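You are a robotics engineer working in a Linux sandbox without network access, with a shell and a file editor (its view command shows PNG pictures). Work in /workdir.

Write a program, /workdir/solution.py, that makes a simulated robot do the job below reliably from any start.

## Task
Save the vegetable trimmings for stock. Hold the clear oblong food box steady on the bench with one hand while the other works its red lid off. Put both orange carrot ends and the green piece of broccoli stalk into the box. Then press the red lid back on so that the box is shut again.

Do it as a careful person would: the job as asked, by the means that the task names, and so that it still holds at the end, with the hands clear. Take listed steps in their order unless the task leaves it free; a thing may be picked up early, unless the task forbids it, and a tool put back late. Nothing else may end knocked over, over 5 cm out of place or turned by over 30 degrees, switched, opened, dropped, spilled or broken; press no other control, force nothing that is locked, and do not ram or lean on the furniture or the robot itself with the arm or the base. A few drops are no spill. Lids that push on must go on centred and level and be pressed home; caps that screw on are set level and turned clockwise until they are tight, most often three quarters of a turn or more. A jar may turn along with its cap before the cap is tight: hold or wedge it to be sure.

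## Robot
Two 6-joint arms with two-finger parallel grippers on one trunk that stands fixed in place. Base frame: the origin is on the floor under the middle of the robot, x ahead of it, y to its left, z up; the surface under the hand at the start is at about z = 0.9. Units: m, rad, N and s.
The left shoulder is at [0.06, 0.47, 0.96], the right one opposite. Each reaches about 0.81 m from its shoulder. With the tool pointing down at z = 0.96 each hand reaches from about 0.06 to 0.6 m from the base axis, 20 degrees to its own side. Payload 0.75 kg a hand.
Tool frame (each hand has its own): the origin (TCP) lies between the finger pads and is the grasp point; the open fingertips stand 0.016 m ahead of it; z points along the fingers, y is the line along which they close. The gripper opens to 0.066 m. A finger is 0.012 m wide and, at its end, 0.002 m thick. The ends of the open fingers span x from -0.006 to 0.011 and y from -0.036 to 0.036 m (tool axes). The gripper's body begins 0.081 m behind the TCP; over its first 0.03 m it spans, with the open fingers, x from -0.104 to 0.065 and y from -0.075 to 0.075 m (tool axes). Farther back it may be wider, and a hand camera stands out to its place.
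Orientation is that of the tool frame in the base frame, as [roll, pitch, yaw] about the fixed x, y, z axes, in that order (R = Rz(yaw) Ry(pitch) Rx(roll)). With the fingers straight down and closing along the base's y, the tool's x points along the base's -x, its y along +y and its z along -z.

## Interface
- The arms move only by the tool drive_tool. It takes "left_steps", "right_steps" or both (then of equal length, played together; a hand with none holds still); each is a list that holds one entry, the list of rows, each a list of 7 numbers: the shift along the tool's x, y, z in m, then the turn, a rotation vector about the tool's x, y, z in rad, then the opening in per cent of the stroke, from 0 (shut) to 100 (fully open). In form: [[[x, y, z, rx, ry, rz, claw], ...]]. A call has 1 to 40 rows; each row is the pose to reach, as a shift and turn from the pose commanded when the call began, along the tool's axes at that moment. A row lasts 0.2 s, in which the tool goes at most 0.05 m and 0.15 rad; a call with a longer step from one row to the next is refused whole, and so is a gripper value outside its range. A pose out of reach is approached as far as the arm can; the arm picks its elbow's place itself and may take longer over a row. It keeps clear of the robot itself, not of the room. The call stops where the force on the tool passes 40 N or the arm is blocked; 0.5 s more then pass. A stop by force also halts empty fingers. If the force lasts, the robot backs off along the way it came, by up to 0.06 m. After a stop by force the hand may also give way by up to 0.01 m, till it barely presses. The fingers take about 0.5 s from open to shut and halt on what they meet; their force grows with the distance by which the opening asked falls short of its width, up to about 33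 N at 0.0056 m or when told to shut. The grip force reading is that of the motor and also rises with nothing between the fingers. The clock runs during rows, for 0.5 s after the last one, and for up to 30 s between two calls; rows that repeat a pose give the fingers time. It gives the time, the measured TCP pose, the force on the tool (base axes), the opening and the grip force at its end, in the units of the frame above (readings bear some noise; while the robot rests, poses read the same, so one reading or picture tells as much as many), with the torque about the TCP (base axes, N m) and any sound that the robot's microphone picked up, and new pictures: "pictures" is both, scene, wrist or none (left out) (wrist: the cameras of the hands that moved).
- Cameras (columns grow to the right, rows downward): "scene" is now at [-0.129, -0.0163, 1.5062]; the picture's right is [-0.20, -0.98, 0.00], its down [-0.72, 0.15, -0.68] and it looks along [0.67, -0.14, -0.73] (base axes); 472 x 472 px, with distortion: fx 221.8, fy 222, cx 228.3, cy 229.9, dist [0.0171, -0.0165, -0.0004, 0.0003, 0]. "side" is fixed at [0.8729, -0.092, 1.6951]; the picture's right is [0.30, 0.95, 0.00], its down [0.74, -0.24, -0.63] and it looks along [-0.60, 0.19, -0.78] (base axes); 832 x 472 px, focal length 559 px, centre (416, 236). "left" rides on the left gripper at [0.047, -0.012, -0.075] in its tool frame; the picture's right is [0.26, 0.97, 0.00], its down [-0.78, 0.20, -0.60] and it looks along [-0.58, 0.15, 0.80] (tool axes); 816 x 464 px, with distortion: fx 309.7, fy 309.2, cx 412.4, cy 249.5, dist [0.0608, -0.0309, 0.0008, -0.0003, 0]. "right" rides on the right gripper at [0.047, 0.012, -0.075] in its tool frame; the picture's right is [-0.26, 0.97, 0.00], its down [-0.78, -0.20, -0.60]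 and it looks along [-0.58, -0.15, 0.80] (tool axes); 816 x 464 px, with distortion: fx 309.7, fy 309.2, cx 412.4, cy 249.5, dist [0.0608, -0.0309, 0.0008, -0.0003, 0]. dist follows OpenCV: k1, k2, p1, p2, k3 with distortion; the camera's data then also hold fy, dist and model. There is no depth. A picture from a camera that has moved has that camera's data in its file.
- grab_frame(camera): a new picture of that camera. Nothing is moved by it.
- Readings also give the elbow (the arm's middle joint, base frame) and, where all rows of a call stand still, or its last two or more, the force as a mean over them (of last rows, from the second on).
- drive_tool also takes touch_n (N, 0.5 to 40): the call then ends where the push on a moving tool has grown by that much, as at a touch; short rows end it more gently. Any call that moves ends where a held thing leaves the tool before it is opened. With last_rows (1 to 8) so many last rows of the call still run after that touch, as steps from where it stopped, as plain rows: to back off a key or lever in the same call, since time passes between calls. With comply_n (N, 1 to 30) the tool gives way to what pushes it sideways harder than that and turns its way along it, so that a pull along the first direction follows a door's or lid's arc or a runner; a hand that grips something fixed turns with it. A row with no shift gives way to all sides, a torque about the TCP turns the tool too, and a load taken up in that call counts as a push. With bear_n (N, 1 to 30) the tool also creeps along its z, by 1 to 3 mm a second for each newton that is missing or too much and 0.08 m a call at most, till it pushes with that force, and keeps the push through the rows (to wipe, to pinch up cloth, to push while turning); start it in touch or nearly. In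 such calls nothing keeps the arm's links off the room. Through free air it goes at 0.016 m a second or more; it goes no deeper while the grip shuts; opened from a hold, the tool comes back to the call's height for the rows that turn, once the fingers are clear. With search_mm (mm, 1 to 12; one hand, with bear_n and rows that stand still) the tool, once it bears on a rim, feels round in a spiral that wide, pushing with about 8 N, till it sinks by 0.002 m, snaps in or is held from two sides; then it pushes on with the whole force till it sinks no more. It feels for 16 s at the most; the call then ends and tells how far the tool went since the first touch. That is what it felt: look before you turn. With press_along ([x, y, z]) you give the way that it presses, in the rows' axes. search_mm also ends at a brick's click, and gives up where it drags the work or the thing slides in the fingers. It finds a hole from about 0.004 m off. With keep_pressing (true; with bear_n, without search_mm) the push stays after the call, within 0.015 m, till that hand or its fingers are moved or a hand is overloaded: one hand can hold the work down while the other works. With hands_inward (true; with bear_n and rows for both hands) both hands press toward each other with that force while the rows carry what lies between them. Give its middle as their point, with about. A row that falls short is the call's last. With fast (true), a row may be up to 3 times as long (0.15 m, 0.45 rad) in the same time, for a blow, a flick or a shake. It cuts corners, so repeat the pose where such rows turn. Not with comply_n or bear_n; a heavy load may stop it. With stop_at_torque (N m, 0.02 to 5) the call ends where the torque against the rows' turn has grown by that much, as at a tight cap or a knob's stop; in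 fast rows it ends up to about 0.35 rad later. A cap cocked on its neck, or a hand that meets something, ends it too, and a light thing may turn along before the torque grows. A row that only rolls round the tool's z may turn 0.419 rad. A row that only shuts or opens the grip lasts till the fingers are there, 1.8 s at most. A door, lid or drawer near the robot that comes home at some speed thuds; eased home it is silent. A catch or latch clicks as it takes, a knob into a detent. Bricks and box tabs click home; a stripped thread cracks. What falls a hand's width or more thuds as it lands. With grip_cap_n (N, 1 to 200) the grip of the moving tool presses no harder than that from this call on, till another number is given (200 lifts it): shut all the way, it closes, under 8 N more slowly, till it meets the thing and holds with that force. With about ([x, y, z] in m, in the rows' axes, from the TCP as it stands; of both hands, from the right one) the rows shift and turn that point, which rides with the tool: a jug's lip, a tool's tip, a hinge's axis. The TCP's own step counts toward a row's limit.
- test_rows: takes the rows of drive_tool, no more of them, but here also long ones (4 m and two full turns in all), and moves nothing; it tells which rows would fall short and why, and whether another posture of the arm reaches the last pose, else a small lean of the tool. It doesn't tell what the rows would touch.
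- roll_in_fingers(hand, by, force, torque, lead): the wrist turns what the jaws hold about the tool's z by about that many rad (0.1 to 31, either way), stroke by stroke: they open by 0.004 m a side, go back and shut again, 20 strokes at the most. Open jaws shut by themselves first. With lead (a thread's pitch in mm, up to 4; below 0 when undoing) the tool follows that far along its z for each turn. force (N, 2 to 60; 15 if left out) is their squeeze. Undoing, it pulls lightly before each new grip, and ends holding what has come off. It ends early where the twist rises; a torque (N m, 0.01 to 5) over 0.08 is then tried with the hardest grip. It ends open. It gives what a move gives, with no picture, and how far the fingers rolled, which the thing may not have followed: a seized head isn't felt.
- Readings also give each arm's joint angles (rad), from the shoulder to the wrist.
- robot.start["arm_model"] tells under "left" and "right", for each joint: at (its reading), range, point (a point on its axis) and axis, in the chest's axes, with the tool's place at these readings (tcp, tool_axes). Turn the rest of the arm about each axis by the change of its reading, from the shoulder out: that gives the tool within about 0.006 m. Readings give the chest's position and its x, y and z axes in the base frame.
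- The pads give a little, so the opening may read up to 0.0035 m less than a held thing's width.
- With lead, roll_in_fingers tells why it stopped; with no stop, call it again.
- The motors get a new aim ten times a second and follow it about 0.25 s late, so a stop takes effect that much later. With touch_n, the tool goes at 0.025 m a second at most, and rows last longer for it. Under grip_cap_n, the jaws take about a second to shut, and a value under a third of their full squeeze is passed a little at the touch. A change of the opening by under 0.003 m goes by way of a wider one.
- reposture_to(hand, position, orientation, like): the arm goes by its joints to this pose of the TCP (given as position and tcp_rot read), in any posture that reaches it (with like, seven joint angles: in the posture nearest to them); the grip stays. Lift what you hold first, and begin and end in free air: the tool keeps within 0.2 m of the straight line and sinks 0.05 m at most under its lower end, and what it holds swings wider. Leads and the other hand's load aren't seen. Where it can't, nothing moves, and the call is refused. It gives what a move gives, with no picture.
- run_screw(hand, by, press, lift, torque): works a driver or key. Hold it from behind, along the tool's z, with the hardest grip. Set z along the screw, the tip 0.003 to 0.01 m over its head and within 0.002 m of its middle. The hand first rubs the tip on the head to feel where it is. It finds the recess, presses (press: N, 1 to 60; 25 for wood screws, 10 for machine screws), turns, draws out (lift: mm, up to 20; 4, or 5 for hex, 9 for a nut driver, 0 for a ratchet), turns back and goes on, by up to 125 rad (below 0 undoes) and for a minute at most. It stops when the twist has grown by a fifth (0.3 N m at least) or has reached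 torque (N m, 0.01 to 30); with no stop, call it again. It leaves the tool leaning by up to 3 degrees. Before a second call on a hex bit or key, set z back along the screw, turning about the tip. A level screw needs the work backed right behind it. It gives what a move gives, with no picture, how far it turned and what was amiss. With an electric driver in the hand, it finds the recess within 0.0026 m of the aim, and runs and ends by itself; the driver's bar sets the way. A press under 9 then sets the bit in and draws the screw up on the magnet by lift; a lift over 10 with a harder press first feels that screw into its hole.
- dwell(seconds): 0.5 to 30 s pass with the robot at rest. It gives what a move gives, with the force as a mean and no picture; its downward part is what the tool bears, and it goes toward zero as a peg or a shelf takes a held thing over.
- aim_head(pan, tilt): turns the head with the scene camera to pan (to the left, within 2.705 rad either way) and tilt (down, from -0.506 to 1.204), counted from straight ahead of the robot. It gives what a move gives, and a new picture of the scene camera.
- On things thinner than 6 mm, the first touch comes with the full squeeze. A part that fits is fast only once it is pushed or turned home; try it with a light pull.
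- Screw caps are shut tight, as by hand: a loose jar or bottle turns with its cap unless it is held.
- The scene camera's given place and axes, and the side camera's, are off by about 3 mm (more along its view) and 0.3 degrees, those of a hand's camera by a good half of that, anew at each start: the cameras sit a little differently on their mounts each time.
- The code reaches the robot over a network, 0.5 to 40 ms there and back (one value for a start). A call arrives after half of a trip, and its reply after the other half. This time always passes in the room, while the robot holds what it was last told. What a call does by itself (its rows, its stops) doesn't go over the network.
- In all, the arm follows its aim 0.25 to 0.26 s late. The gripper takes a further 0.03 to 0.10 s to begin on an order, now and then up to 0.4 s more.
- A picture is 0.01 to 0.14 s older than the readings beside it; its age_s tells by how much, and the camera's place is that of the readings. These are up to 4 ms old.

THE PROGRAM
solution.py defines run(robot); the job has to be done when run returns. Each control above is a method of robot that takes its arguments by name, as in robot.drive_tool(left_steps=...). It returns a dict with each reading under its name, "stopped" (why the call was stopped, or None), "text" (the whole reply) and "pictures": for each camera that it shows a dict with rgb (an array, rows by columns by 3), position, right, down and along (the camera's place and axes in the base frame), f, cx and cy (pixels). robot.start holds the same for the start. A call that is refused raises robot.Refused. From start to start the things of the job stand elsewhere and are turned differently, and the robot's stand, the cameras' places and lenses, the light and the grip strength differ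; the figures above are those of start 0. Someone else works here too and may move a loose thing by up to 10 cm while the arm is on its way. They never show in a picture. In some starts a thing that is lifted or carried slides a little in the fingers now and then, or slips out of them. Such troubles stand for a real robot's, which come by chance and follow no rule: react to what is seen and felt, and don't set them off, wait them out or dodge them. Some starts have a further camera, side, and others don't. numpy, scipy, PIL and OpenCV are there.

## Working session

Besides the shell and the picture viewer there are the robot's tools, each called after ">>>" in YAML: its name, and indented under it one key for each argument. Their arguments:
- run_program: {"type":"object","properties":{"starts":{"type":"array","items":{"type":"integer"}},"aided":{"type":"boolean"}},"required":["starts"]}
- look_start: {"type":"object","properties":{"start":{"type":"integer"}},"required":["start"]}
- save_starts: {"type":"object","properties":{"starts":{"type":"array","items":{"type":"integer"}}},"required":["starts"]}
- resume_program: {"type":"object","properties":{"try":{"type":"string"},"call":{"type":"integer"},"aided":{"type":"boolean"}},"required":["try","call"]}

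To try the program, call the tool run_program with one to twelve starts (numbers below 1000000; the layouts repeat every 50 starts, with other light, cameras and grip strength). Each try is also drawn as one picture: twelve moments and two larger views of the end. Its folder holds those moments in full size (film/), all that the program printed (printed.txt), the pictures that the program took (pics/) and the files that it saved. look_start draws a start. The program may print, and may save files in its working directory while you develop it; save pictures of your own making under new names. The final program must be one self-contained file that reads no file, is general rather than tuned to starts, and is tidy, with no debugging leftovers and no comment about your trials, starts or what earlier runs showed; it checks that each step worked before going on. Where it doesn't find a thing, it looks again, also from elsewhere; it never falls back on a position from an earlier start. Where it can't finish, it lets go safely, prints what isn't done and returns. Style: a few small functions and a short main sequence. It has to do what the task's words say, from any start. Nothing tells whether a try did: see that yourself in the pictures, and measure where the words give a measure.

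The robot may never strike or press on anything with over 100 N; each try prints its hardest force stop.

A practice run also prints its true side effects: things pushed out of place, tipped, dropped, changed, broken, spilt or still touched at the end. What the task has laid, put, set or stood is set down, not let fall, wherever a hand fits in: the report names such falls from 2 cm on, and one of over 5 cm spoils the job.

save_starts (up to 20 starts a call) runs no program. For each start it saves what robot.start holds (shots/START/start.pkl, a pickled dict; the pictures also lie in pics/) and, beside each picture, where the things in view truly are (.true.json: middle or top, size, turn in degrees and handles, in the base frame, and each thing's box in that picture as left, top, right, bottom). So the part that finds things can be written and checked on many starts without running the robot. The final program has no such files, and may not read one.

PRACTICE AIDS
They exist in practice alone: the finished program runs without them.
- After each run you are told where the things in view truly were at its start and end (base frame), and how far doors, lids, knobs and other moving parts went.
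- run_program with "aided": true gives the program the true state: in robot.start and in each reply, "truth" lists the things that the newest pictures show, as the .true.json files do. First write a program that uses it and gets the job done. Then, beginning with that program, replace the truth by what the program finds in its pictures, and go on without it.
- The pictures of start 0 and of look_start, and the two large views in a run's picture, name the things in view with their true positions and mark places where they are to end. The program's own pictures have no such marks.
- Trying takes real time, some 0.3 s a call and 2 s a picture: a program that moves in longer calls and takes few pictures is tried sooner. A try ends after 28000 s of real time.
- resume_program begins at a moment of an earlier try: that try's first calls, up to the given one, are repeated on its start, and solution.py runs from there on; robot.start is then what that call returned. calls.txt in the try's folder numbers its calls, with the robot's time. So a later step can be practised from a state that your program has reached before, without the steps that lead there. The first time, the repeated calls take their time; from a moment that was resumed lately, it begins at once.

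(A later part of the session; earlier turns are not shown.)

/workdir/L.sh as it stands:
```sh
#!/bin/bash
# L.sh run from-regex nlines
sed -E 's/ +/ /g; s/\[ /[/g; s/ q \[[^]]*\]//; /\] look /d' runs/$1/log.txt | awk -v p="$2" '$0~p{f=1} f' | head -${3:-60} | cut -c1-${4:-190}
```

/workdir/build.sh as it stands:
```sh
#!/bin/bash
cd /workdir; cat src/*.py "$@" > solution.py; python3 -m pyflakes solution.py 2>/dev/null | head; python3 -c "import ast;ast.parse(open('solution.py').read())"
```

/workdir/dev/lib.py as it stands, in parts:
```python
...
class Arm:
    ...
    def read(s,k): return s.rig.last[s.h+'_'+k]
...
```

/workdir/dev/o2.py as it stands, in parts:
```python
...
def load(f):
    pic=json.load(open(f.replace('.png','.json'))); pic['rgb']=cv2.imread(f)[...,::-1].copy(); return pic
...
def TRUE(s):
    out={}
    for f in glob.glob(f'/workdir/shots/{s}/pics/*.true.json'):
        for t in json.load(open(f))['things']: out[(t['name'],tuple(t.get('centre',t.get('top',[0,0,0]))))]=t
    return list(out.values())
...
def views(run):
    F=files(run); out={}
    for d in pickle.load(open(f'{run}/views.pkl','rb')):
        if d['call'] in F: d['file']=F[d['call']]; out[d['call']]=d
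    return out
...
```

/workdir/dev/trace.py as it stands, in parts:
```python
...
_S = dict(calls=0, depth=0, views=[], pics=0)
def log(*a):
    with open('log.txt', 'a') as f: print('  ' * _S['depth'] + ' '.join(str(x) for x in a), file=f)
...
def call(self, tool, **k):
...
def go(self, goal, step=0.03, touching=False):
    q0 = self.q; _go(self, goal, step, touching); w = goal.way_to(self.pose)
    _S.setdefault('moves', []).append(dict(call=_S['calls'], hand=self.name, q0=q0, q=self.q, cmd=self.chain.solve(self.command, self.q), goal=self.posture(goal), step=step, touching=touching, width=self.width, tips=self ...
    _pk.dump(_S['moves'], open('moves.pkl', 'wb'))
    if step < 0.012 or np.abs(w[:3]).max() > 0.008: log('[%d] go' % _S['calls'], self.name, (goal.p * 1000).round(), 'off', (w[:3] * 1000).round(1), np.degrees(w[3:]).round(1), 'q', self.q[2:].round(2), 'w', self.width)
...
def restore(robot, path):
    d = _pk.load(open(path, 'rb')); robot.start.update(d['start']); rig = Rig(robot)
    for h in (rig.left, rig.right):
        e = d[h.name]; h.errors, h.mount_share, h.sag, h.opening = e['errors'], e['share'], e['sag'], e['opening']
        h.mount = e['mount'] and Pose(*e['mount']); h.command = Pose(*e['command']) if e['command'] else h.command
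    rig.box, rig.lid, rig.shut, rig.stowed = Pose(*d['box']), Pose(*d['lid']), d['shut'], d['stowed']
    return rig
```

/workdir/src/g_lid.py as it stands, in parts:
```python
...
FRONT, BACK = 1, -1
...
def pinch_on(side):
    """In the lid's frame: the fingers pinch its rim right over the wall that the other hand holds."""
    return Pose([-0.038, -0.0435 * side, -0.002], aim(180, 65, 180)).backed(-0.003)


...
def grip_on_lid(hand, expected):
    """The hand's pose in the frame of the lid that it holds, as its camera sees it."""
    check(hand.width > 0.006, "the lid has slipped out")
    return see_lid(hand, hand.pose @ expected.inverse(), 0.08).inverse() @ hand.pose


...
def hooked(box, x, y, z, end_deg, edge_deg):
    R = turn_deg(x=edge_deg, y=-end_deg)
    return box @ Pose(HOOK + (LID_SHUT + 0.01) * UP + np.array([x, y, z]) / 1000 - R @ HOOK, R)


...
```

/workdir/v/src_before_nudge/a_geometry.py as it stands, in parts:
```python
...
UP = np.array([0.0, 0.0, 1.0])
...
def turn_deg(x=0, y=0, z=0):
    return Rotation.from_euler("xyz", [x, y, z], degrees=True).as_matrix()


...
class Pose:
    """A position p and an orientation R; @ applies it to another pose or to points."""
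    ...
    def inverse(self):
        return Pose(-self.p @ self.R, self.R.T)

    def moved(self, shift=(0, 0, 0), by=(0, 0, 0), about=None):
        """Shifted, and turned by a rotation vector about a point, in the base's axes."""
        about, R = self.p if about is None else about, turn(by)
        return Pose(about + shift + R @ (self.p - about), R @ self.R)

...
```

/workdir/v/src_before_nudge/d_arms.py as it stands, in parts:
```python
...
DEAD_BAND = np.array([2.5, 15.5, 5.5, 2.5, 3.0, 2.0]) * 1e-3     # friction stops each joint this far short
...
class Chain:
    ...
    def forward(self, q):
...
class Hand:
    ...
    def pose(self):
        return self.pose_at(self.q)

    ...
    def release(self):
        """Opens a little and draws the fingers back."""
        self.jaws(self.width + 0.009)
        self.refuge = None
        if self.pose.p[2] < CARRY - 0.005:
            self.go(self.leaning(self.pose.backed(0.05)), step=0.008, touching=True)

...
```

```bash
cd /workdir; ./L.sh 035_start5 '> lay_lid_on' 125 170 | sed -E 's/\| (car|bro) [^|]*//g' | grep -v "let_go\|jaws left"
```

```text
 > lay_lid_on 
 = fit_box [301.1 -184.4 899. ] y-89.6 t0.2 
 > pinch_lid right, [-39. -44.5 -6. ] y-173.1 t28.9, 0.03
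 = fit_lid [322.5 -420.5 927.1] y-89.9 t1.2 
 [156] go right [269. -398. 957.] off [2.4 2.6 0.5] [0.3 0.3 0. ] w 0.03
 = fit_lid [322.3 -420.8 927. ] y-89.7 t0.6 
 [158] go right [274. -390. 937.] off [-0.3 -1. -0.3] [-0. -0.2 -0.1] w 0.03
 = fit_lid [322.3 -420.5 927.6] y-89.7 t0.2 
 [160] go right [277. -382. 922.] off [-0.4 -0.2 2.6] [0.1 -0. -0. ] w 0.03
 [161] jaws right 0 {'force': 5, 'rows': 8} -> 0.012 7.1
 [162] jaws right 0 {} -> 0.0111 33.5
 [164] TRUE foo [304 -187 930] y-89 t0 | lid [322 -424 1005] y-89 t8
 = fit_lid [319.3 -422.1 1013.5] y-89.5 t8.7 
 = grip_on_lid [-39.5 -43. -1. ] y-177.7 t25.5 
 [167] TRUE foo [304 -187 930] y-89 t0 | lid [294 -174 1009] y-89 t13
 = fit_lid [290.3 -171.5 1018. ] y-89.5 t13.1 
 = grip_on_lid [-39.5 -43.1 -1. ] y-177.6 t25.7 
 [169] go right [248. -136. 977.] off [0.3 1.2 3.4] [0.6 -0.4 0.2] w 0.0111
 [170] go right [248. -150. 977.] off [-0.2 0.5 5.9] [1. -0.6 0.1] w 0.0111
 [171] go right [248. -154. 971.] off [-0.9 1.1 6. ] [0.7 -0.9 -0. ] w 0.0111
 [172] go right [263. -154. 971.] off [-0.9 1.4 4.9] [0.7 -0.6 0. ] w 0.0111
 [173] go right [268. -154. 969.] off [-0.1 2.5 8.7] [1.1 -1.4 0.3] w 0.0111
 [174] jaws right 0.0201 {} -> 0.0198 0.1
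 [175] go right [262. -174. 1018.] off [-0.9 -0.3 3.2] [0.5 -0.7 -0.1] w 0.0198
 > slide_lid_home 
 [177] TRUE foo [324 -189 930] y-94 t0 | lid [318 -194 970] y-88 t10
 = fit_lid [315.5 -193.2 977.9] y-88.9 t7.9 
 = is_home 
 = fit_lid [315.4 -193.7 978.6] y-88.5 t8.6 
 [180] go right [241. -197. 989.] off [1.5 1. -2.7] [-0.1 0.1 0. ] w 0.0
 = fit_lid [314.6 -194.1 979.9] y-88.2 t9.6 
 [182] go right [253. -194. 962.] off [0.4 -1.2 0.7] [-0.1 0.1 0.2] w 0.0
 [183] go right [273. -195. 963.] off [-2.7 -1.6 -0.7] [0.1 0.2 -0. ] w 0.0
 [184] go right [222. -202. 1024.] off [2.2 -2.8 1. ] [0.5 -0.3 -0.1] w 0.0
 [185] TRUE foo [326 -189 930] y-93 t0 | lid [327 -198 968] y-93 t7
 = fit_lid [324.5 -197.8 978.3] y-93.9 t6.7 
 = is_home 
 !! TROUBLE the lid has not gone over the rim
 [186] jaws right 0.009 {} -> 0.0081 0.0
> shut_box 
 > take_loose_lid_off 
 = spot_lid [332.4 -197.2 967.8] y-101.7 t0.0 
 = fit_lid [325.1 -197.3 977.1] y-93.0 t7.5 
 = free_spot [317.5 -424.4 927. ] y-89.6 t0.0 
 > pinch_lid right, [-39. -44.5 -6. ] y-173.1 t28.9, 0.05
 = fit_lid [325.1 -197.8 978. ] y-92.9 t7.7 
 [196] go right [273. -177. 1011.] off [-0.4 -1.1 -1.1] [-0.1 0.1 0.1] w 0.03
 = fit_lid [325.1 -198.1 977.7] y-93.0 t7.6 
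 [198] go right [278. -166. 992.] off [0.2 1.3 0.2] [0. 0. -0.2] w 0.03
 = fit_lid [325.2 -197.9 978.3] y-92.9 t7.2 
 [200] go right [283. -156. 977.] off [1.2 -1.2 0.7] [0.4 -0. -0.2] w 0.03
 [201] jaws right 0 {'force': 5, 'rows': 8} -> 0.0195 3.3
 [202] jaws right 0 {} -> 0.0111 32.7
 > park_lid right, [317.5 -424.4 927. ] y-89.6 t0.0, [-39. -44.5 -6. ] y-173.1 t28.9
 [203] go right [283. -156. 984.] off [-2.3 -0.6 1.2] [0.4 -0.2 0.3] w 0.0111
 [204] go right [281. -156. 999.] off [-1.1 -0.7 0.8] [0.5 -0.2 0.2] w 0.0111
 [205] go right [280. -157. 1020.] off [-0.4 -0.3 0.1] [0.4 -0.2 0.4] w 0.0111
 [206] TRUE foo [331 -190 930] y-94 t0 | lid [324 -197 1014] y-92 t13
 = fit_lid [320.5 -199.5 1026. ] y-91.6 t11.0 
 = grip_on_lid [-39.4 -43.4 -7.9] y-175.8 t26.5 
 [209] TRUE foo [331 -190 930] y-94 t0 | lid [319 -425 932] y-89 t3
 = fit_lid [317. -423.2 940.1] y-89.0 t5.5 
 = grip_on_lid [-37.2 -42.9 1. ] y-178.6 t25.1 
 [210] go right [274. -387. 927.] off [-0.3 1.2 -0.4] [-0.3 -0.5 -0.3] w 0.0111
 [211] jaws right 0.0201 {} -> 0.0201 0.1
 [212] go right [271. -407. 972.] off [-2.3 0.2 1.2] [-0.5 -0.5 -0.5] w 0.0201
 > lay_lid_on 
 [215] TRUE foo [331 -190 930] y-94 t0 | lid [318 -425 918] y-90 t0
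 = fit_box [325. -186.2 900.3] y-90.3 t0.3 
 > pinch_lid right, [-39. -44.5 -6. ] y-173.1 t28.9, 0.03
 = fit_lid [318.1 -423.9 927.2] y-89.7 t0.6 
 [219] go right [264. -402. 957.] off [-0.3 -0.6 1.6] [0.3 0. 0.2] w 0.03
 = fit_lid [317.7 -424. 927.2] y-89.6 t0.4 
 [221] go right [269. -393. 937.] off [-0.5 1.8 -0.6] [-0. -0.3 0.4] w 0.03
 = fit_lid [317.7 -423.9 927.4] y-89.4 t0.1 
 [223] go right [273. -385. 921.] off [0.6 -0.1 1.2] [0.1 0.2 0. ] w 0.03
 [224] jaws right 0 {'force': 5, 'rows': 8} -> 0.0159 2.4
 [225] jaws right 0 {} -> 0.0111 32.7
 [227] TRUE foo [331 -190 930] y-94 t0 | lid [320 -428 1007] y-90 t10
 = fit_lid [316.8 -426.8 1015.2] y-89.7 t10.1 
 = grip_on_lid [-39.1 -43.1 -1.4] y-177.9 t25.2 
 [230] TRUE foo [331 -190 930] y-94 t0 | lid [317 -176 1007] y-90 t13
 = fit_lid [313.5 -173.6 1016.6] y-90.1 t13.1 
 = grip_on_lid [-39.1 -43.2 -1.4] y-178.0 t25.5 
 [232] go right [272. -138. 976.] off [0.3 -0.7 -0.8] [-0.2 0.1 -0.2] w 0.0111
 [233] go right [272. -152. 976.] off [0.2 0.2 -0.1] [-0. 0.1 -0. ] w 0.0111
 [234] go right [272. -156. 971.] off [0.8 -0.6 0.7] [0. -0.1 -0.2] w 0.0108
 [235] go right [287. -156. 971.] off [-0.3 -0.3 -0.9] [0.1 0.1 -0.2] w 0.0111
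 [236] go right [292. -156. 969.] off [-0.2 0.7 3.4] [0.9 -0.9 0.1] w 0.0108
 [237] jaws right 0.0198 {} -> 0.0198 0.1
 [238] go right [288. -177. 1016.] off [-0.5 -1.5 -1.1] [0.3 -0.2 -0.4] w 0.0198
 > slide_lid_home 
 [240] TRUE foo [343 -197 930] y-94 t0 | lid [338 -197 968] y-91 t11
 = fit_lid [334.6 -195.7 977.1] y-91.1 t9.1 
 = is_home 
 = fit_lid [334.7 -195.7 976.6] y-91.1 t9.0 
 [243] go right [260. -194. 982.] off [-2.5 0.1 -1.6] [-0.4 -0.2 0.4] w 0.0
 = fit_lid [333.9 -196.3 977.8] y-91.1 t9.8 
 [245] go right [274. -194. 956.] off [1.1 -0.2 -1.3] [0.2 -0. -0.4] w 0.0
 [246] go right [294. -195. 955.] off [-0.1 -1.2 -1.1] [0.1 0.3 -0. ] w 0.0
 [247] go right [239. -196. 1017.] off [0.1 -0.3 -1.1] [0.8 0. -0.1] w 0.0
 [248] TRUE foo [354 -197 930] y-94 t0 | lid [348 -198 968] y-91 t10
 = fit_lid [344.7 -195.7 977.4] y-92.3 t9.6 
 = is_home 
 !! TROUBLE the lid has not gone over the rim
 [249] jaws right 0.009 {} -> 0.0081 0.0
> shut_box 
 > take_loose_lid_off 
 = spot_lid [339. -192.3 986.3] y-91.2 t0.0 
 = fit_lid [345.4 -195.6 977. ] y-91.1 t9.7 
 = free_spot [324. -426.2 927. ] y-90.3 t0.0 
 > pinch_lid right, [-39. -44.5 -6. ] y-173.1 t28.9, 0.05
 = fit_lid [345.4 -195.4 977.5] y-90.8 t9.5 
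 [259] go right [288. -173. 998.] off [0.8 1.4 -0.2] [0.1 0. -0. ] w 0.03
 = fit_lid [345.6 -196.4 977.7] y-90.8 t10.0 
 [261] go right [296. -164. 980.] off [0.9 -0.7 0.6] [0.1 0.4 -0.2] w 0.03
 = fit_lid [345.5 -196.1 977.7] y-91.0 t10.6 
 [263] go right [303. -156. 965.] off [0.6 0.2 1.1] [0.5 -0.5 -0. ] w 0.03
 [264] jaws right 0 {'force': 5, 'rows': 8} -> 0.0117 6.8
 [265] jaws right 0 {} -> 0.0111 33.3
 > park_lid right, [324. -426.2 927. ] y-90.3 t0.0, [-39. -44.5 -6. ] y-173.1 t28.9
```

```bash
cd /workdir && cat > hook.sh <<'E'
#!/bin/bash
# summary of every seating attempt
for r in "$@"; do echo "== $r"; sed -E 's/ +/ /g; s/\[ /[/g; s/ q \[[^]]*\]//; /\] look /d; s/\| (car|bro) [^|]*//g' $r/log.txt | awk '/> lay_lid_on/{f=1;n=0} /> take_loose|> let_go/{f=0} f{ if($0~/fit_box|TROUBLE|\*\*/)print; else if($0~/> slide_lid|> press_lid/){print;n=99} else if($0~/grip_on_lid/){n++; if(n==2){print t; print l; print}} else if($0~/ go right/&&n>=2&&n<8){n++; z=z" "$8","$9","$10; if(n==7){print "   offs"z; z=""}} else if($0~/TRUE/){t=$0; if(n==99)print} else if($0~/fit_lid/)l=$0 }'; done
E
chmod +x hook.sh; ./hook.sh runs/035_start{6,9,1,7,8,11,13,21} | cut -c1-150
```

```text
== runs/035_start6
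 = fit_box [365.2 -188.9 899.9] y-91.8 t0.4 
 [174] TRUE foo [361 -190 930] y-91 t0 | lid [350 -177 1008] y-91 t14
 = fit_lid [354.8 -175. 1018.2] y-91.9 t13.2 
 = grip_on_lid [-38.6 -43.3 -1.7] y-179.4 t20.6 
   offs [-1.,0.2,-2.5] [-2.3,1.5,-4. [-1.3,0.3,-3. [-3.8,-1.1,-4.4] [-2.5,0.9,-1.1]
 > slide_lid_home 
 [184] TRUE foo [380 -201 930] y-93 t0 | lid [369 -201 965] y-92 t10
 [192] TRUE foo [380 -201 930] y-93 t0 | lid [375 -201 966] y-93 t10
 !! TROUBLE the lid has not gone over the rim
 = fit_box [382.5 -198.3 903.4] y-93.9 t0.2 
 [238] TRUE foo [381 -197 930] y-94 t0 | lid [368 -186 1008] y-94 t13
 = fit_lid [372.6 -184.4 1017.5] y-94.3 t12.9 
 = grip_on_lid [-39.1 -43.2 -1.5] y-178.4 t25.2 
   offs [-1.,-0.4,-6.5] [0.3,-0.3,1.1] [-1.,-0.1,1.2] [-0.2,0.1,1. [-1.7,-0.8,-0.2] [-0.4,0.9,4.
 > slide_lid_home 
 [248] TRUE foo [393 -208 930] y-98 t0 | lid [388 -208 968] y-95 t11
 [256] TRUE foo [403 -209 930] y-99 t0 | lid [397 -209 968] y-95 t10
 !! TROUBLE the lid has not gone over the rim
 = fit_box [402.3 -204.7 905.4] y-98.6 t0.5 
 [302] TRUE foo [404 -205 930] y-98 t0 | lid [390 -192 1008] y-98 t14
 = fit_lid [393.7 -190.3 1018. ] y-98.6 t13.5 
 = grip_on_lid [-40.4 -43.2 -0.5] y-179.2 t24.9 
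   offs [-0.3,-0.8,-2.9] [0.5,-0.4,-1.1] [-0.2,1.5,-1.8] [-0.3,0.7,-0.8] [-2.2,-0.5,-3.5] [-1.5,2.2,0.4]
 [310] ** ['heard: snap']
 > slide_lid_home 
 [312] TRUE foo [407 -214 930] y-97 t0 | lid [407 -214 961] y-97 t0
 > press_lid 
== runs/035_start9
 = fit_box [306.9 -195.3 899. ] y-87.7 t0.3 
 [190] ** stopped in row 6 (right hand): the held thing left the tool; the commanded pose is now the measured one []
 !! TROUBLE the right hand was stopped: stopped in row 6 (right hand): the held thing left the tool; the commanded pose is now the measured one
 = fit_box [305.7 -194.1 899.9] y-88.0 t0.1 
 !! TROUBLE the lid has slipped out
 = fit_box [306.7 -194.4 899.1] y-87.7 t0.3 
 [232] TRUE foo [306 -196 930] y-89 t0 | lid [296 -184 1009] y-88 t13
 = fit_lid [295.9 -181.9 1018.4] y-87.7 t13.3 
 = grip_on_lid [-38.7 -43.2 -0.7] y-178.4 t25.3 
   offs [0.1,-1.1,-0.5] [0.4,-0.3,0.6] [0.8,-0.8,0.8] [-1.,-0.4,-0.4] [-0.8,1.2,3.5]
 > slide_lid_home 
 [242] TRUE foo [324 -205 930] y-92 t0 | lid [315 -205 968] y-88 t11
 [250] TRUE foo [330 -205 930] y-91 t0 | lid [325 -205 968] y-88 t9
 !! TROUBLE the lid has not gone over the rim
 = fit_box [329.4 -204.6 897.4] y-92.0 t0.1 
 [295] TRUE foo [333 -205 930] y-92 t0 | lid [318 -194 1008] y-92 t14
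 = fit_lid [318.2 -192.2 1017.8] y-91.8 t13.8 
 = grip_on_lid [-38.2 -43.3 -1.2] y-178.8 t23.2 
   offs [-0.7,-0.6,-0.6] [2.,0.3,2.5] [1.5,1.5,3. [1.7,1.8,4.5] [0.2,0.1,0.3] [0.4,1.3,2.1]
 > slide_lid_home 
 [305] TRUE foo [337 -213 930] y-92 t0 | lid [337 -214 961] y-92 t0
 > press_lid 
 [311] ** ['heard: snap']
 [318] TRUE foo [338 -213 930] y-92 t0 | lid [338 -213 959] y-92 t0
== runs/035_start1
 = fit_box [302.2 -201.9 900.3] y-89.1 t0.5 
 [155] TRUE foo [306 -205 930] y-89 t0 | lid [293 -190 1007] y-89 t14
 = fit_lid [290.8 -189.7 1018.2] y-89.5 t13.7 
 = grip_on_lid [-39.4 -43.2 -0.6] y-178.9 t25.7 
   offs [-0.2,-0.9,-0.2] [0.5,-0.1,3.2] [0.7,-0.1,3.6] [-0.7,-1.2,-0.4] [-0.1,-0.5,1.7]
 > slide_lid_home 
 [165] TRUE foo [313 -211 930] y-89 t0 | lid [313 -211 961] y-89 t0
 > press_lid 
 [171] ** ['heard: snap']
 [178] TRUE foo [313 -211 930] y-89 t0 | lid [313 -211 959] y-89 t0
== runs/035_start7
 = fit_box [353.4 -178.8 899.6] y-89.4 t0.0 
 [195] TRUE foo [355 -177 930] y-89 t0 | lid [344 -165 1007] y-89 t13
 = fit_lid [342.9 -166.5 1016.9] y-89.2 t13.1 
 = grip_on_lid [-38.9 -43.3 -1.2] y-178.7 t25.3 
   offs [0.8,0.9,1.5] [-0.3,1.3,0.7] [0.4,1.2,1.1] [1.5,2.,1. [0.4,1.2,1.3]
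 > slide_lid_home 
 [205] TRUE foo [363 -183 930] y-89 t0 | lid [363 -183 961] y-89 t0
 > press_lid 
 [211] ** ['heard: snap']
 [218] TRUE foo [364 -183 930] y-89 t0 | lid [364 -183 959] y-89 t0
== runs/035_start8
 = fit_box [354.1 -148.3 899.6] y-89.3 t0.2 
 [173] TRUE foo [355 -152 930] y-89 t0 | lid [345 -140 1008] y-88 t14
 = fit_lid [344.1 -136.2 1017.9] y-88.6 t13.7 
 = grip_on_lid [-39.6 -43.2 -1.3] y-179.6 t22.9 
   offs [-0.7,1.,1.5] [0.3,1.,-0.2] [0.7,1.4,0.1] [-1.2,1.3,-0.7] [-0.8,2.8,0.8]
 [181] ** ['heard: snap']
 > slide_lid_home 
 [183] TRUE foo [365 -158 930] y-90 t0 | lid [365 -158 961] y-90 t0
 > press_lid 
 [196] TRUE foo [366 -158 930] y-90 t0 | lid [366 -158 961] y-90 t0
== runs/035_start11
 = fit_box [361.8 -222.2 899.3] y-93.6 t0.3 
 [194] TRUE foo [362 -225 930] y-94 t0 | lid [354 -211 1008] y-92 t13
 = fit_lid [352.2 -208. 1017.8] y-92.5 t13.2 
 = grip_on_lid [-38.7 -43.2 -1.7] y-179.7 t22.7 
   offs [1.3,1.7,0.6] [1.6,2.,3.4] [2.5,1.5,3.6] [1.5,1.8,-1. [0.2,1.9,0.9]
 > slide_lid_home 
 [204] TRUE foo [371 -232 930] y-93 t0 | lid [371 -232 961] y-93 t0
 > press_lid 
 [210] ** ['heard: snap']
 [217] TRUE foo [371 -231 930] y-93 t0 | lid [371 -231 959] y-93 t0
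== runs/035_start13
 = fit_box [306.5 -258.5 899.5] y-90.8 t0.3 
 [196] TRUE foo [312 -261 930] y-91 t0 | lid [301 -248 1009] y-91 t14
 = fit_lid [296.2 -245.8 1018.3] y-90.9 t13.3 
 = grip_on_lid [-38.4 -43.3 -1.4] y-179.1 t24.4 
   offs [0.2,0.6,1.1] [0.1,1.5,3.8] [0.4,0.3,3.6] [-2.,-0.1,-0.1] [-1.6,1.2,3.7]
 [204] ** ['heard: snap']
 > slide_lid_home 
 [206] TRUE foo [318 -267 930] y-90 t0 | lid [318 -267 961] y-90 t0
 > press_lid 
 [219] TRUE foo [319 -266 930] y-90 t0 | lid [318 -266 961] y-90 t0
== runs/035_start21
 = fit_box [301.3 -133.4 899.9] y-89.3 t0.3 
 [190] TRUE foo [307 -130 930] y-89 t0 | lid [295 -118 1006] y-90 t14
 = fit_lid [290.5 -120.8 1016.1] y-89.3 t13.4 
 = grip_on_lid [-39.5 -43.3 -1.9] y-179.3 t22.3 
   offs [-0.1,-1.6,0.4] [-0.1,-0.5,-0.3] [0.5,-1.2,0.5] [-0.2,-0.4,0.4] [-0.5,-0.3,2.
 > slide_lid_home 
 [200] TRUE foo [314 -139 930] y-89 t0 | lid [314 -139 961] y-89 t0
 > press_lid 
 [207] ** ['heard: snap']
 [213] TRUE foo [314 -139 930] y-89 t0 | lid [314 -139 959] y-89 t0
```

```bash
cd /workdir && ls runs/035_start9/*.pkl; ./L.sh 035_start9 '\[232\] TRUE' 12 200; sed -n 229,240p runs/035_start9/calls.txt
cat > dev/e24.py <<'E'

def tr(rig,tag):
    _S['truth']=None; T=rig.call('grab_frame',camera='right')['truth']
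    g=lambda n:[t for t in T if t['name']==n]
    b,l=g('food box')[0],g('lid')[0]; B=Pose(b['centre'],turn_deg(z=b['yaw']))
    ys=[b['yaw']]+[t['yaw'] for t in g('carrot end')+g('broccoli stalk')]
    y0=_S.setdefault('y0',ys); B0=_S.setdefault('B0',B)
    dy=np.mean([(a-c+180)%360-180 for a,c in zip(ys,y0)]) if len(ys)==len(y0) else np.nan
    print('%-28s box moved %s turn %.1f tilt %d | lid rel %s yaw %d tilt %d'%(tag,((B0.inverse()@B.p)*1000).round(),dy,b['tilt'],((B.inverse()@l['centre'])*1000).round(),l['yaw']-b['yaw'],l['tilt']))
def run(robot):
    cfg=eval(open('/workdir/dev/cfg.txt').read()); k=int(open('/workdir/dev/count.txt').read()); open('/workdir/dev/count.txt','w').write(str(k+1))
    R='/workdir/runs/'+cfg['run']; rig=restore(robot,R+'/'+cfg['state']); hand=rig.right
    d=[d for d in _pk.load(open(R+'/views.pkl','rb')) if d['call']==cfg['call']][0]
    m=[m for m in _pk.load(open(R+'/moves.pkl','rb')) if m['call']<=cfg['call'] and m['hand']=='right'][-1]
    hand.sag=m['sag']; hand.command=hand.chain.forward(m['cmd'])[0]; hand.opening=0; rig.box=Pose(*d['box']); rig.shut=False
    grip=grip_on_lid(hand,pinch_on(FRONT)); path=cfg['paths'][k%len(cfg['paths'])]; print(path)
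    hand.go(hooked(rig.box,*path[0]).moved(0.025*UP)@grip); tr(rig,'over')
    for a,b in zip(path[:1]+path,path):
        n=1 if a==b else cfg.get('n',3)
        for i in range(n):
            s=np.array(a)+(np.array(b)-a)*(i+1)/n; goal=hooked(rig.box,*s)@grip
            hand.go(goal,step=0.003,touching=True); tr(rig,'%s %s'%(s.round().astype(int),((hand.pose.p-goal.p)@rig.box.R*1000).round(1)))
    hand.release(); tr(rig,'released')
E
cat > dev/cfg.txt <<'E'
dict(run='035_start9',state=[f.split('/')[-1] for f in __import__('glob').glob('/workdir/runs/035_start9/state_shut_box*')][0],call=232,n=3,
paths=[[(-7, -7, -6, 7, 11), (7, -7, -6, 7, 11), (9, -7, -6, 0, 11), (9, 8, -6, 0, 11), (9, 10, -8, 0, 0)]])
E
echo 0 > dev/count.txt; ./build.sh dev/trace.py dev/e24.py
```

```text
runs/035_start9/moves.pkl
runs/035_start9/state_fill_box_103.pkl
runs/035_start9/state_find_box_0.pkl
runs/035_start9/state_open_box_22.pkl
runs/035_start9/state_shut_box_173.pkl
runs/035_start9/views.pkl
229 383.2 s grab_frame
230 386.4 s drive_tool
231 387.1 s drive_tool
232 387.2 s grab_frame
233 388.2 s drive_tool
234 390.5 s drive_tool
235 392.0 s drive_tool
236 393.2 s drive_tool
237 394.7 s drive_tool
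238 395.8 s drive_tool
239 397.1 s drive_tool
240 399.1 s drive_toolawk: warning: escape sequence `\[' treated as plain `['
awk: warning: escape sequence `\]' treated as plain `]'
```

>>> resume_program:
  try: "035_start9"
  call: 232
  aided: true

```text
start 9: the program ran to its end; ended at 405 s after 32 calls; force stops 0; side effects: none; picture: runs/036_start9/film.png
truly, at the start (base frame, m): food box middle [0.31, -0.191, 0.93], turned -90.0 degrees; carrot end middle [0.379, -0.023, 0.908], turned -155.0 degrees; broccoli stalk middle [0.382, 0.077, 0.909], turned 66.0 degrees; carrot end middle [0.324, -0.006, 0.908], turned -117.0 degrees; lid middle [0.31, -0.191, 0.959], turned -90.0 degrees; sponge middle [0.535, 0.249, 0.916]; dirty plate middle [0.625, 0.029, 0.912], turned -90.0 degrees; coffee mug middle [0.53, -0.481, 0.947], turned 110.0 degrees
truly, at the end (base frame, m): food box middle [0.324, -0.204, 0.93], turned -92.0 degrees; carrot end middle [0.316, -0.237, 0.912], turned -141.0 degrees; broccoli stalk middle [0.313, -0.202, 0.913], turned -2.0 degrees; carrot end middle [0.322, -0.167, 0.912], turned -157.0 degrees; lid middle [0.314, -0.204, 0.965], turned -90.0 degrees; worn scouring pad middle [0.55, 0.45, 0.905]; coffee mug middle [0.53, -0.481, 0.947], turned 110.0 degrees; sponge middle [0.535, 0.249, 0.916]; dirty plate middle [0.625, 0.029, 0.912], turned -90.0 degrees
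truly, parts that move: dial turns from 0 (shut) to 355 (open) degrees: 0 at the start, 0 to 0 on the way, 0 at the end; top drawer slides from 0 (shut) to 420 (open) mm: 0 at the start, 0 to 0 on the way, 0 at the end; left cupboard door turns from 0 (shut) to 95 (open) degrees: 0 at the start, 0 to 0 on the way, 0 at the end; middle drawer slides from 0 (shut) to 420 (open) mm: 0 at the start, 0 to 0 on the way, 0 at the end
[(-7, -7, -6, 7, 11), (7, -7, -6, 7, 11), (9, -7, -6, 0, 11), (9, 8, -6, 0, 11), (9, 10, -8, 0, 0)]
over                         box moved [0. 0. 0.] turn 0.0 tilt 0 | lid rel [-10. -11.  77.] yaw 1 tilt 13
[-7 -7 -6  7 11] [ 1.7  0.2 -0.7] box moved [0. 0. 0.] turn 0.0 tilt 0 | lid rel [ -8. -11.  50.] yaw 1 tilt 13
[-2 -7 -6  7 11] [ 1.5 -0.   0.1] box moved [0. 0. 0.] turn 0.0 tilt 0 | lid rel [ -4. -11.  51.] yaw 1 tilt 13
[ 2 -7 -6  7 11] [ 1.2 -0.4  0. ] box moved [ 2. -0.  0.] turn 0.5 tilt 0 | lid rel [ -1. -11.  51.] yaw 0 tilt 13
[ 7 -7 -6  7 11] [-0.1 -0.4  0.6] box moved [ 5. -0.  0.] turn 0.5 tilt 0 | lid rel [ -1. -11.  52.] yaw 0 tilt 13
[ 8 -7 -6  5 11] [ 1.4 -0.2  0.9] box moved [ 8. -0.  0.] turn 0.5 tilt 0 | lid rel [ -1. -11.  49.] yaw 0 tilt 12
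[ 8 -7 -6  2 11] [1.  0.  1.3] box moved [ 8. -0.  0.] turn 0.5 tilt 0 | lid rel [ -0. -10.  46.] yaw 0 tilt 11
[ 9 -7 -6  0 11] [1.3 0.4 0.7] box moved [ 9. -0.  0.] turn 0.5 tilt 0 | lid rel [  1. -10.  42.] yaw 0 tilt 10
[ 9 -2 -6  0 11] [ 1.2 -0.8 -0.6] box moved [ 8. -0.  1.] turn 0.2 tilt 0 | lid rel [ 1. -6. 39.] yaw 1 tilt 11
[ 9  3 -6  0 11] [ 1.  -1.5 -0.7] box moved [8. 2. 0.] turn -1.5 tilt 0 | lid rel [ 1. -4. 40.] yaw 3 tilt 11
[ 9  8 -6  0 11] [ 1.9 -0.4 -1.1] box moved [9. 9. 0.] turn -1.5 tilt 0 | lid rel [ 1. -4. 40.] yaw 3 tilt 12
[ 9  9 -7  0  7] [ 0.8 -0.5  0.9] box moved [8. 9. 0.] turn -1.5 tilt 0 | lid rel [-0. -3. 38.] yaw 3 tilt 9
[ 9  9 -7  0  4] [ 0.5 -0.4  2.3] box moved [ 7. 10.  0.] turn -1.5 tilt 0 | lid rel [ 1. -2. 37.] yaw 2 tilt 7
[ 9 10 -8  0  0] [-0.6 -0.4  3.6] box moved [ 6. 11.  0.] turn -1.5 tilt 0 | lid rel [ 1. -2. 36.] yaw 2 tilt 6
released                     box moved [ 8. 18.  0.] turn -3.2 tilt 0 | lid rel [  0. -10.  35.] yaw 2 tilt 10
```

```bash
cd /workdir
cat > dev/cfg.txt <<'E'
dict(run='035_start9',state='state_shut_box_173.pkl',call=232,n=2,
paths=[[(-7, -7, 3, 7, 0), (6, -7, 3, 7, 0), (8, -7, 3, 0, 0), (7, -7, -5, 0, 18), (7, 8, -5, 0, 18), (7, 9, -7, 0, 5)],
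[(-7, -7, 0, 7, 0), (6, -7, 0, 7, 0), (8, -7, 0, 0, 0), (7, -7, -8, 0, 18), (7, 8, -8, 0, 18), (7, 9, -10, 0, 5)],
[(-7, -7, 3, 7, 0), (6, -7, 3, 7, 0), (8, -7, 3, 0, 0), (0, -7, 3, 0, 0), (2, -7, -5, 0, 18), (2, 8, -5, 0, 18), (2, 9, -7, 0, 0), (2,1,-7,0,0),(8,1,-7,0,0)]])
E
echo 0 > dev/count.txt
cat > t30.py <<'E'
exec(open('/workdir/dev/o2.py').read())
rows=[]
for f in sorted(glob.glob('runs/035*/moves.pkl')):
    M=pickle.load(open(f,'rb'))
    for name,sy in (('right',-.47),('left',.47)):
      H=[m for m in M if m['hand']==name and m['cmd'] is not None]
      for a,b in zip(H,H[1:]):
        if max(a['step'],b['step'])>0.0085 or np.abs(b['q0']-a['q']).max()>0.004: continue
        r=np.linalg.norm(b['tips'][:2]-[0.06,sy]); da,db=a['q']-a['q0'],b['q']-b['q0']
        for j in range(6):
            if min(abs(da[j]),abs(db[j]))>0.005 and da[j]*db[j]<0:
                rows.append((j,r,np.sign(db[j])*((b['cmd']-b['q'])[j]-(a['cmd']-a['q'])[j])*500,int(f.split('start')[1].split('/')[0]),b['q'][1],b['q'][2]))
R=np.array(rows)
for j in range(6):
    S=R[R[:,0]==j]; print('joint',j,'band',DEAD_BAND[j]*1e3,end=': ')
    for lo,hi in ((.15,.25),(.25,.32),(.32,.38),(.38,.44),(.44,.5),(.5,.6),(.6,.8)):
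        a=S[(S[:,1]>lo)&(S[:,1]<=hi),2]
        if len(a)>2: print('r%.2f %.1f±%.1f(%d)'%(lo,np.median(a),np.median(abs(a-np.median(a)))*1.48,len(a)),end=' ')
    print()
S=R[R[:,0]==1]
for s in np.unique(S[:,3]): a=S[S[:,3]==s]; print(int(s),' '.join('%.2f:%.0f'%(x[1],x[2]) for x in a[np.argsort(a[:,1])]))
E
python3 t30.py
```

```text
joint 0 band 2.5: r0.25 5.0±0.0(3) r0.32 3.1±0.1(7) r0.38 4.1±1.2(6) 
joint 1 band 15.5: r0.25 14.0±2.6(6) r0.32 14.8±1.6(17) r0.38 16.6±2.0(22) r0.50 21.4±1.2(4) 
joint 2 band 5.5: r0.25 8.2±1.4(3) r0.32 8.2±2.1(12) r0.38 8.5±2.8(12) r0.50 7.8±7.6(5) r0.60 9.5±8.4(4) 
joint 3 band 2.5: r0.32 2.4±1.6(11) r0.38 2.4±3.4(11) r0.44 1.4±0.4(5) r0.50 0.9±0.6(6) r0.60 1.8±3.1(17) 
joint 4 band 3.0: r0.25 4.5±0.9(4) r0.32 5.0±3.7(8) r0.38 4.2±2.6(3) r0.50 4.9±1.2(6) r0.60 0.3±3.5(4) 
joint 5 band 2.0: r0.15 -1.1±1.8(6) r0.25 3.8±3.8(6) r0.32 3.9±1.8(15) r0.38 2.1±3.6(14) r0.44 0.2±2.5(3) r0.50 1.2±1.7(4) r0.60 -0.6±3.8(5) 
1 0.34:16 0.36:13 0.36:15
5 0.31:13 0.31:15 0.33:12 0.34:13 0.37:11 0.38:14 0.38:16 0.39:19 0.39:15 0.40:15 0.40:14 0.41:17 0.42:14
6 0.35:12 0.36:16 0.41:18 0.41:18 0.41:14 0.42:17 0.43:17 0.43:17
7 0.37:15 0.40:15 0.41:16 0.56:23
8 0.37:15 0.43:18 0.44:18 0.64:29
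9 0.30:12 0.32:16 0.36:15 0.37:16 0.37:14 0.38:15 0.51:17
11 0.38:13 0.39:13 0.46:3
12 0.58:21
13 0.21:11 0.22:17 0.31:10 0.32:15 0.52:21
15 0.33:15
21 0.33:17 0.40:17 0.41:18 0.42:16 0.49:20
```

>>> resume_program:
  try: "035_start9"
  call: 232
  aided: true

```text
start 9: the program ran to its end; ended at 406 s after 28 calls; force stops 0; side effects: none; picture: runs/037_start9/film.png
truly, at the start (base frame, m): food box middle [0.31, -0.191, 0.93], turned -90.0 degrees; carrot end middle [0.379, -0.023, 0.908], turned -155.0 degrees; broccoli stalk middle [0.382, 0.077, 0.909], turned 66.0 degrees; carrot end middle [0.324, -0.006, 0.908], turned -117.0 degrees; lid middle [0.31, -0.191, 0.959], turned -90.0 degrees; sponge middle [0.535, 0.249, 0.916]; dirty plate middle [0.625, 0.029, 0.912], turned -90.0 degrees; coffee mug middle [0.53, -0.481, 0.947], turned 110.0 degrees
truly, at the end (base frame, m): food box middle [0.312, -0.203, 0.93], turned -88.0 degrees; carrot end middle [0.308, -0.236, 0.912], turned -138.0 degrees; broccoli stalk middle [0.302, -0.202, 0.913], turned 2.0 degrees; carrot end middle [0.309, -0.166, 0.912], turned -153.0 degrees; lid middle [0.312, -0.203, 0.961], turned -88.0 degrees; worn scouring pad middle [0.55, 0.45, 0.905]; sponge middle [0.535, 0.249, 0.916]; coffee mug middle [0.53, -0.481, 0.947], turned 110.0 degrees; dirty plate middle [0.625, 0.029, 0.912], turned -90.0 degrees
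[(-7, -7, 3, 7, 0), (6, -7, 3, 7, 0), (8, -7, 3, 0, 0), (7, -7, -5, 0, 18), (7, 8, -5, 0, 18), (7, 9, -7, 0, 5)]
over                         box moved [0. 0. 0.] turn 0.0 tilt 0 | lid rel [-9. -8. 75.] yaw 1 tilt 8
[-7 -7  3  7  0] [-0.2  1.2  1.6] box moved [0. 0. 0.] turn 0.0 tilt 0 | lid rel [-9. -7. 53.] yaw 1 tilt 7
[ 0 -7  3  7  0] [-0.4  0.9  2.4] box moved [0. 0. 0.] turn 0.0 tilt 0 | lid rel [-3. -8. 53.] yaw 0 tilt 7
[ 6 -7  3  7  0] [-1.4  1.5  2.3] box moved [ 4. -0.  0.] turn 0.2 tilt 0 | lid rel [-1. -7. 54.] yaw 0 tilt 7
[ 7 -7  3  4  0] [-0.4  0.4  2.6] box moved [ 6. -0.  0.] turn 0.5 tilt 0 | lid rel [-0. -8. 49.] yaw -1 tilt 4
[ 8 -7  3  0  0] [-0.5  0.2  3. ] box moved [ 6. -0.  0.] turn 0.5 tilt 0 | lid rel [ 1. -8. 44.] yaw 0 tilt 1
[ 8 -7 -1  0  9] [-0.3  0.8  2.8] box moved [ 7. -0.  0.] turn -0.2 tilt 0 | lid rel [ -0. -10.  47.] yaw 1 tilt 8
[ 7 -7 -5  0 18] [0.2 0.9 3.4] box moved [ 7. -0.  0.] turn -0.2 tilt 0 | lid rel [  1. -13.  50.] yaw 0 tilt 17
[ 7  0 -5  0 18] [ 0.5  0.2 -0.3] box moved [ 7. -0.  0.] turn -0.2 tilt 0 | lid rel [-0. -6. 47.] yaw 0 tilt 17
[ 7  8 -5  0 18] [ 1.1 -0.9 -1.5] box moved [8. 4. 0.] turn -0.5 tilt 0 | lid rel [-0. -3. 45.] yaw 0 tilt 17
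[ 7  8 -6  0 12] [ 0.8 -0.5 -0.2] box moved [7. 6. 0.] turn -0.2 tilt 0 | lid rel [-0. -2. 40.] yaw 0 tilt 11
[ 7  9 -7  0  5] [-0.  -0.8 -0.2] box moved [7. 6. 0.] turn 0.5 tilt 0 | lid rel [ 0.  0. 35.] yaw 0 tilt 4
released                     box moved [7. 6. 0.] turn 0.5 tilt 0 | lid rel [ 0.  0. 31.] yaw 0 tilt 0
```

>>> resume_program:
  try: "035_start9"
  call: 232
  aided: true

```text
start 9: the program ran to its end; ended at 405 s after 28 calls; force stops 0; side effects: none; picture: runs/038_start9/film.png
truly, at the start (base frame, m): food box middle [0.31, -0.191, 0.93], turned -90.0 degrees; carrot end middle [0.379, -0.023, 0.908], turned -155.0 degrees; broccoli stalk middle [0.382, 0.077, 0.909], turned 66.0 degrees; carrot end middle [0.324, -0.006, 0.908], turned -117.0 degrees; lid middle [0.31, -0.191, 0.959], turned -90.0 degrees; sponge middle [0.535, 0.249, 0.916]; dirty plate middle [0.625, 0.029, 0.912], turned -90.0 degrees; coffee mug middle [0.53, -0.481, 0.947], turned 110.0 degrees
truly, at the end (base frame, m): food box middle [0.313, -0.202, 0.93], turned -88.0 degrees; carrot end middle [0.308, -0.235, 0.912], turned -138.0 degrees; broccoli stalk middle [0.303, -0.201, 0.913], turned 2.0 degrees; carrot end middle [0.309, -0.165, 0.912], turned -153.0 degrees; lid middle [0.313, -0.202, 0.961], turned -89.0 degrees; worn scouring pad middle [0.55, 0.45, 0.905]; coffee mug middle [0.53, -0.481, 0.947], turned 110.0 degrees; sponge middle [0.535, 0.249, 0.916]; dirty plate middle [0.625, 0.029, 0.912], turned -90.0 degrees
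[(-7, -7, 0, 7, 0), (6, -7, 0, 7, 0), (8, -7, 0, 0, 0), (7, -7, -8, 0, 18), (7, 8, -8, 0, 18), (7, 9, -10, 0, 5)]
over                         box moved [0. 0. 0.] turn 0.0 tilt 0 | lid rel [-8. -9. 71.] yaw 1 tilt 7
[-7 -7  0  7  0] [-0.   1.3  1.3] box moved [0. 0. 0.] turn 0.0 tilt 0 | lid rel [-9. -7. 49.] yaw 1 tilt 7
[ 0 -7  0  7  0] [-1.5  0.5  2.4] box moved [0. 0. 0.] turn 0.0 tilt 0 | lid rel [-4. -8. 50.] yaw 1 tilt 7
[ 6 -7  0  7  0] [-1.5  0.9  2.3] box moved [ 4. -0.  0.] turn 0.5 tilt 0 | lid rel [-2. -7. 51.] yaw 0 tilt 7
[ 7 -7  0  4  0] [-0.8 -0.1  2.7] box moved [ 5. -0.  0.] turn 0.5 tilt 0 | lid rel [-0. -8. 46.] yaw 0 tilt 4
[ 8 -7  0  0  0] [-1.3  0.3  3.2] box moved [ 5. -0.  0.] turn 0.5 tilt 0 | lid rel [ 1. -8. 41.] yaw 0 tilt 1
[ 8 -7 -4  0  9] [-0.8 -0.1  3. ] box moved [ 6. -0.  0.] turn 0.5 tilt 0 | lid rel [ -0. -10.  44.] yaw 0 tilt 8
[ 7 -7 -8  0 18] [-0.   1.3  2.5] box moved [ 6. -0.  0.] turn 0.5 tilt 0 | lid rel [  1. -12.  46.] yaw -1 tilt 17
[ 7  0 -8  0 18] [-0.1 -0.4 -0. ] box moved [ 6. -0.  0.] turn 0.0 tilt 0 | lid rel [ 1. -6. 44.] yaw 1 tilt 17
[ 7  8 -8  0 18] [ 0.7 -1.6 -1.3] box moved [7. 4. 0.] turn -0.5 tilt 0 | lid rel [ 1. -3. 42.] yaw 1 tilt 17
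[ 7  8 -9  0 12] [ 0.  -0.6 -0.3] box moved [6. 6. 0.] turn 0.0 tilt 0 | lid rel [ 1. -2. 38.] yaw 1 tilt 11
[  7   9 -10   0   5] [-0.5 -0.5  2.2] box moved [6. 6. 0.] turn 0.5 tilt 0 | lid rel [ 0.  0. 34.] yaw 0 tilt 4
released                     box moved [6. 7. 0.] turn 0.5 tilt 0 | lid rel [ 0.  0. 31.] yaw -1 tilt 0
```

>>> resume_program:
  try: "035_start9"
  call: 232
  aided: true

```text
start 9: the program ran to its end; ended at 411 s after 40 calls; force stops 0; side effects: none; picture: runs/039_start9/film.png
truly, at the start (base frame, m): food box middle [0.31, -0.191, 0.93], turned -90.0 degrees; carrot end middle [0.379, -0.023, 0.908], turned -155.0 degrees; broccoli stalk middle [0.382, 0.077, 0.909], turned 66.0 degrees; carrot end middle [0.324, -0.006, 0.908], turned -117.0 degrees; lid middle [0.31, -0.191, 0.959], turned -90.0 degrees; sponge middle [0.535, 0.249, 0.916]; dirty plate middle [0.625, 0.029, 0.912], turned -90.0 degrees; coffee mug middle [0.53, -0.481, 0.947], turned 110.0 degrees
truly, at the end (base frame, m): food box middle [0.307, -0.201, 0.93], turned -88.0 degrees; carrot end middle [0.302, -0.235, 0.912], turned -138.0 degrees; broccoli stalk middle [0.297, -0.201, 0.913], turned 2.0 degrees; carrot end middle [0.304, -0.165, 0.912], turned -153.0 degrees; lid middle [0.307, -0.201, 0.961], turned -88.0 degrees; worn scouring pad middle [0.55, 0.45, 0.905]; sponge middle [0.535, 0.249, 0.916]; coffee mug middle [0.53, -0.481, 0.947], turned 110.0 degrees; dirty plate middle [0.625, 0.029, 0.912], turned -90.0 degrees
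[(-7, -7, 3, 7, 0), (6, -7, 3, 7, 0), (8, -7, 3, 0, 0), (0, -7, 3, 0, 0), (2, -7, -5, 0, 18), (2, 8, -5, 0, 18), (2, 9, -7, 0, 0), (2, 1, -7, 0, 0), (8, 1, -7, 0, 0)]
over                         box moved [0. 0. 0.] turn 0.0 tilt 0 | lid rel [-8. -8. 75.] yaw 1 tilt 7
[-7 -7  3  7  0] [-0.   1.1  0.9] box moved [0. 0. 0.] turn 0.0 tilt 0 | lid rel [-9. -7. 52.] yaw 1 tilt 7
[ 0 -7  3  7  0] [-1.4  1.2  2.1] box moved [0. 0. 0.] turn 0.0 tilt 0 | lid rel [-4. -7. 53.] yaw 1 tilt 7
[ 6 -7  3  7  0] [-1.9  1.   2.3] box moved [ 3. -0.  0.] turn 0.5 tilt 0 | lid rel [-1. -7. 54.] yaw 0 tilt 7
[ 7 -7  3  4  0] [-0.4  0.3  1.5] box moved [ 5. -0.  0.] turn 0.5 tilt 0 | lid rel [-0. -8. 48.] yaw 0 tilt 4
[ 8 -7  3  0  0] [-0.7  0.   2.2] box moved [ 6. -0.  0.] turn 0.5 tilt 0 | lid rel [ 1. -8. 43.] yaw 0 tilt 1
[ 4 -7  3  0  0] [ 1.  -1.1 -0.7] box moved [ 6. -0.  0.] turn 0.5 tilt 0 | lid rel [-1. -9. 40.] yaw 0 tilt 1
[ 0 -7  3  0  0] [ 1.  -0.6 -0.9] box moved [ 2. -0.  0.] turn 0.5 tilt 0 | lid rel [-1. -9. 40.] yaw 0 tilt 1
[ 1 -7 -1  0  9] [-0.5  0.   3.1] box moved [ 1. -0.  0.] turn 0.5 tilt 0 | lid rel [ -0. -11.  47.] yaw 0 tilt 8
[ 2 -7 -5  0 18] [-0.4 -0.2  2.2] box moved [ 1. -0.  0.] turn 0.5 tilt 0 | lid rel [  1. -14.  49.] yaw -1 tilt 18
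[ 2  0 -5  0 18] [ 0.9 -0.7 -1.1] box moved [ 2. -0.  0.] turn 0.0 tilt 0 | lid rel [ 1. -7. 46.] yaw 0 tilt 17
[ 2  8 -5  0 18] [ 1.2 -1.3 -1.1] box moved [3. 4. 0.] turn -0.5 tilt 0 | lid rel [-0. -4. 46.] yaw 0 tilt 17
[ 2  8 -6  0  9] [ 0.6 -0.7 -0.9] box moved [2. 5. 0.] turn 0.5 tilt 0 | lid rel [-0. -1. 38.] yaw 0 tilt 8
[ 2  9 -7  0  0] [ 0.2 -0.3 -0. ] box moved [1. 7. 0.] turn 0.5 tilt 0 | lid rel [ 0.  0. 31.] yaw 0 tilt 1
[ 2  5 -7  0  0] [-0.1  0.5  2. ] box moved [1. 5. 0.] turn 0.5 tilt 0 | lid rel [ 0.  0. 33.] yaw 0 tilt 0
[ 2  1 -7  0  0] [-0.8  0.1  2.1] box moved [ 1. -0.  0.] turn 0.5 tilt 0 | lid rel [ 0.  0. 33.] yaw 0 tilt 1
[ 5  1 -7  0  0] [-1.   1.3  2.7] box moved [3. 1. 0.] turn 0.0 tilt 0 | lid rel [ 1. -0. 34.] yaw 0 tilt 0
[ 8  1 -7  0  0] [-1.8  1.2  2.9] box moved [5. 1. 0.] turn 0.5 tilt 0 | lid rel [ 1. -0. 34.] yaw 0 tilt 0
released                     box moved [5. 1. 0.] turn 0.5 tilt 0 | lid rel [ 0.  0. 31.] yaw 0 tilt 0
```

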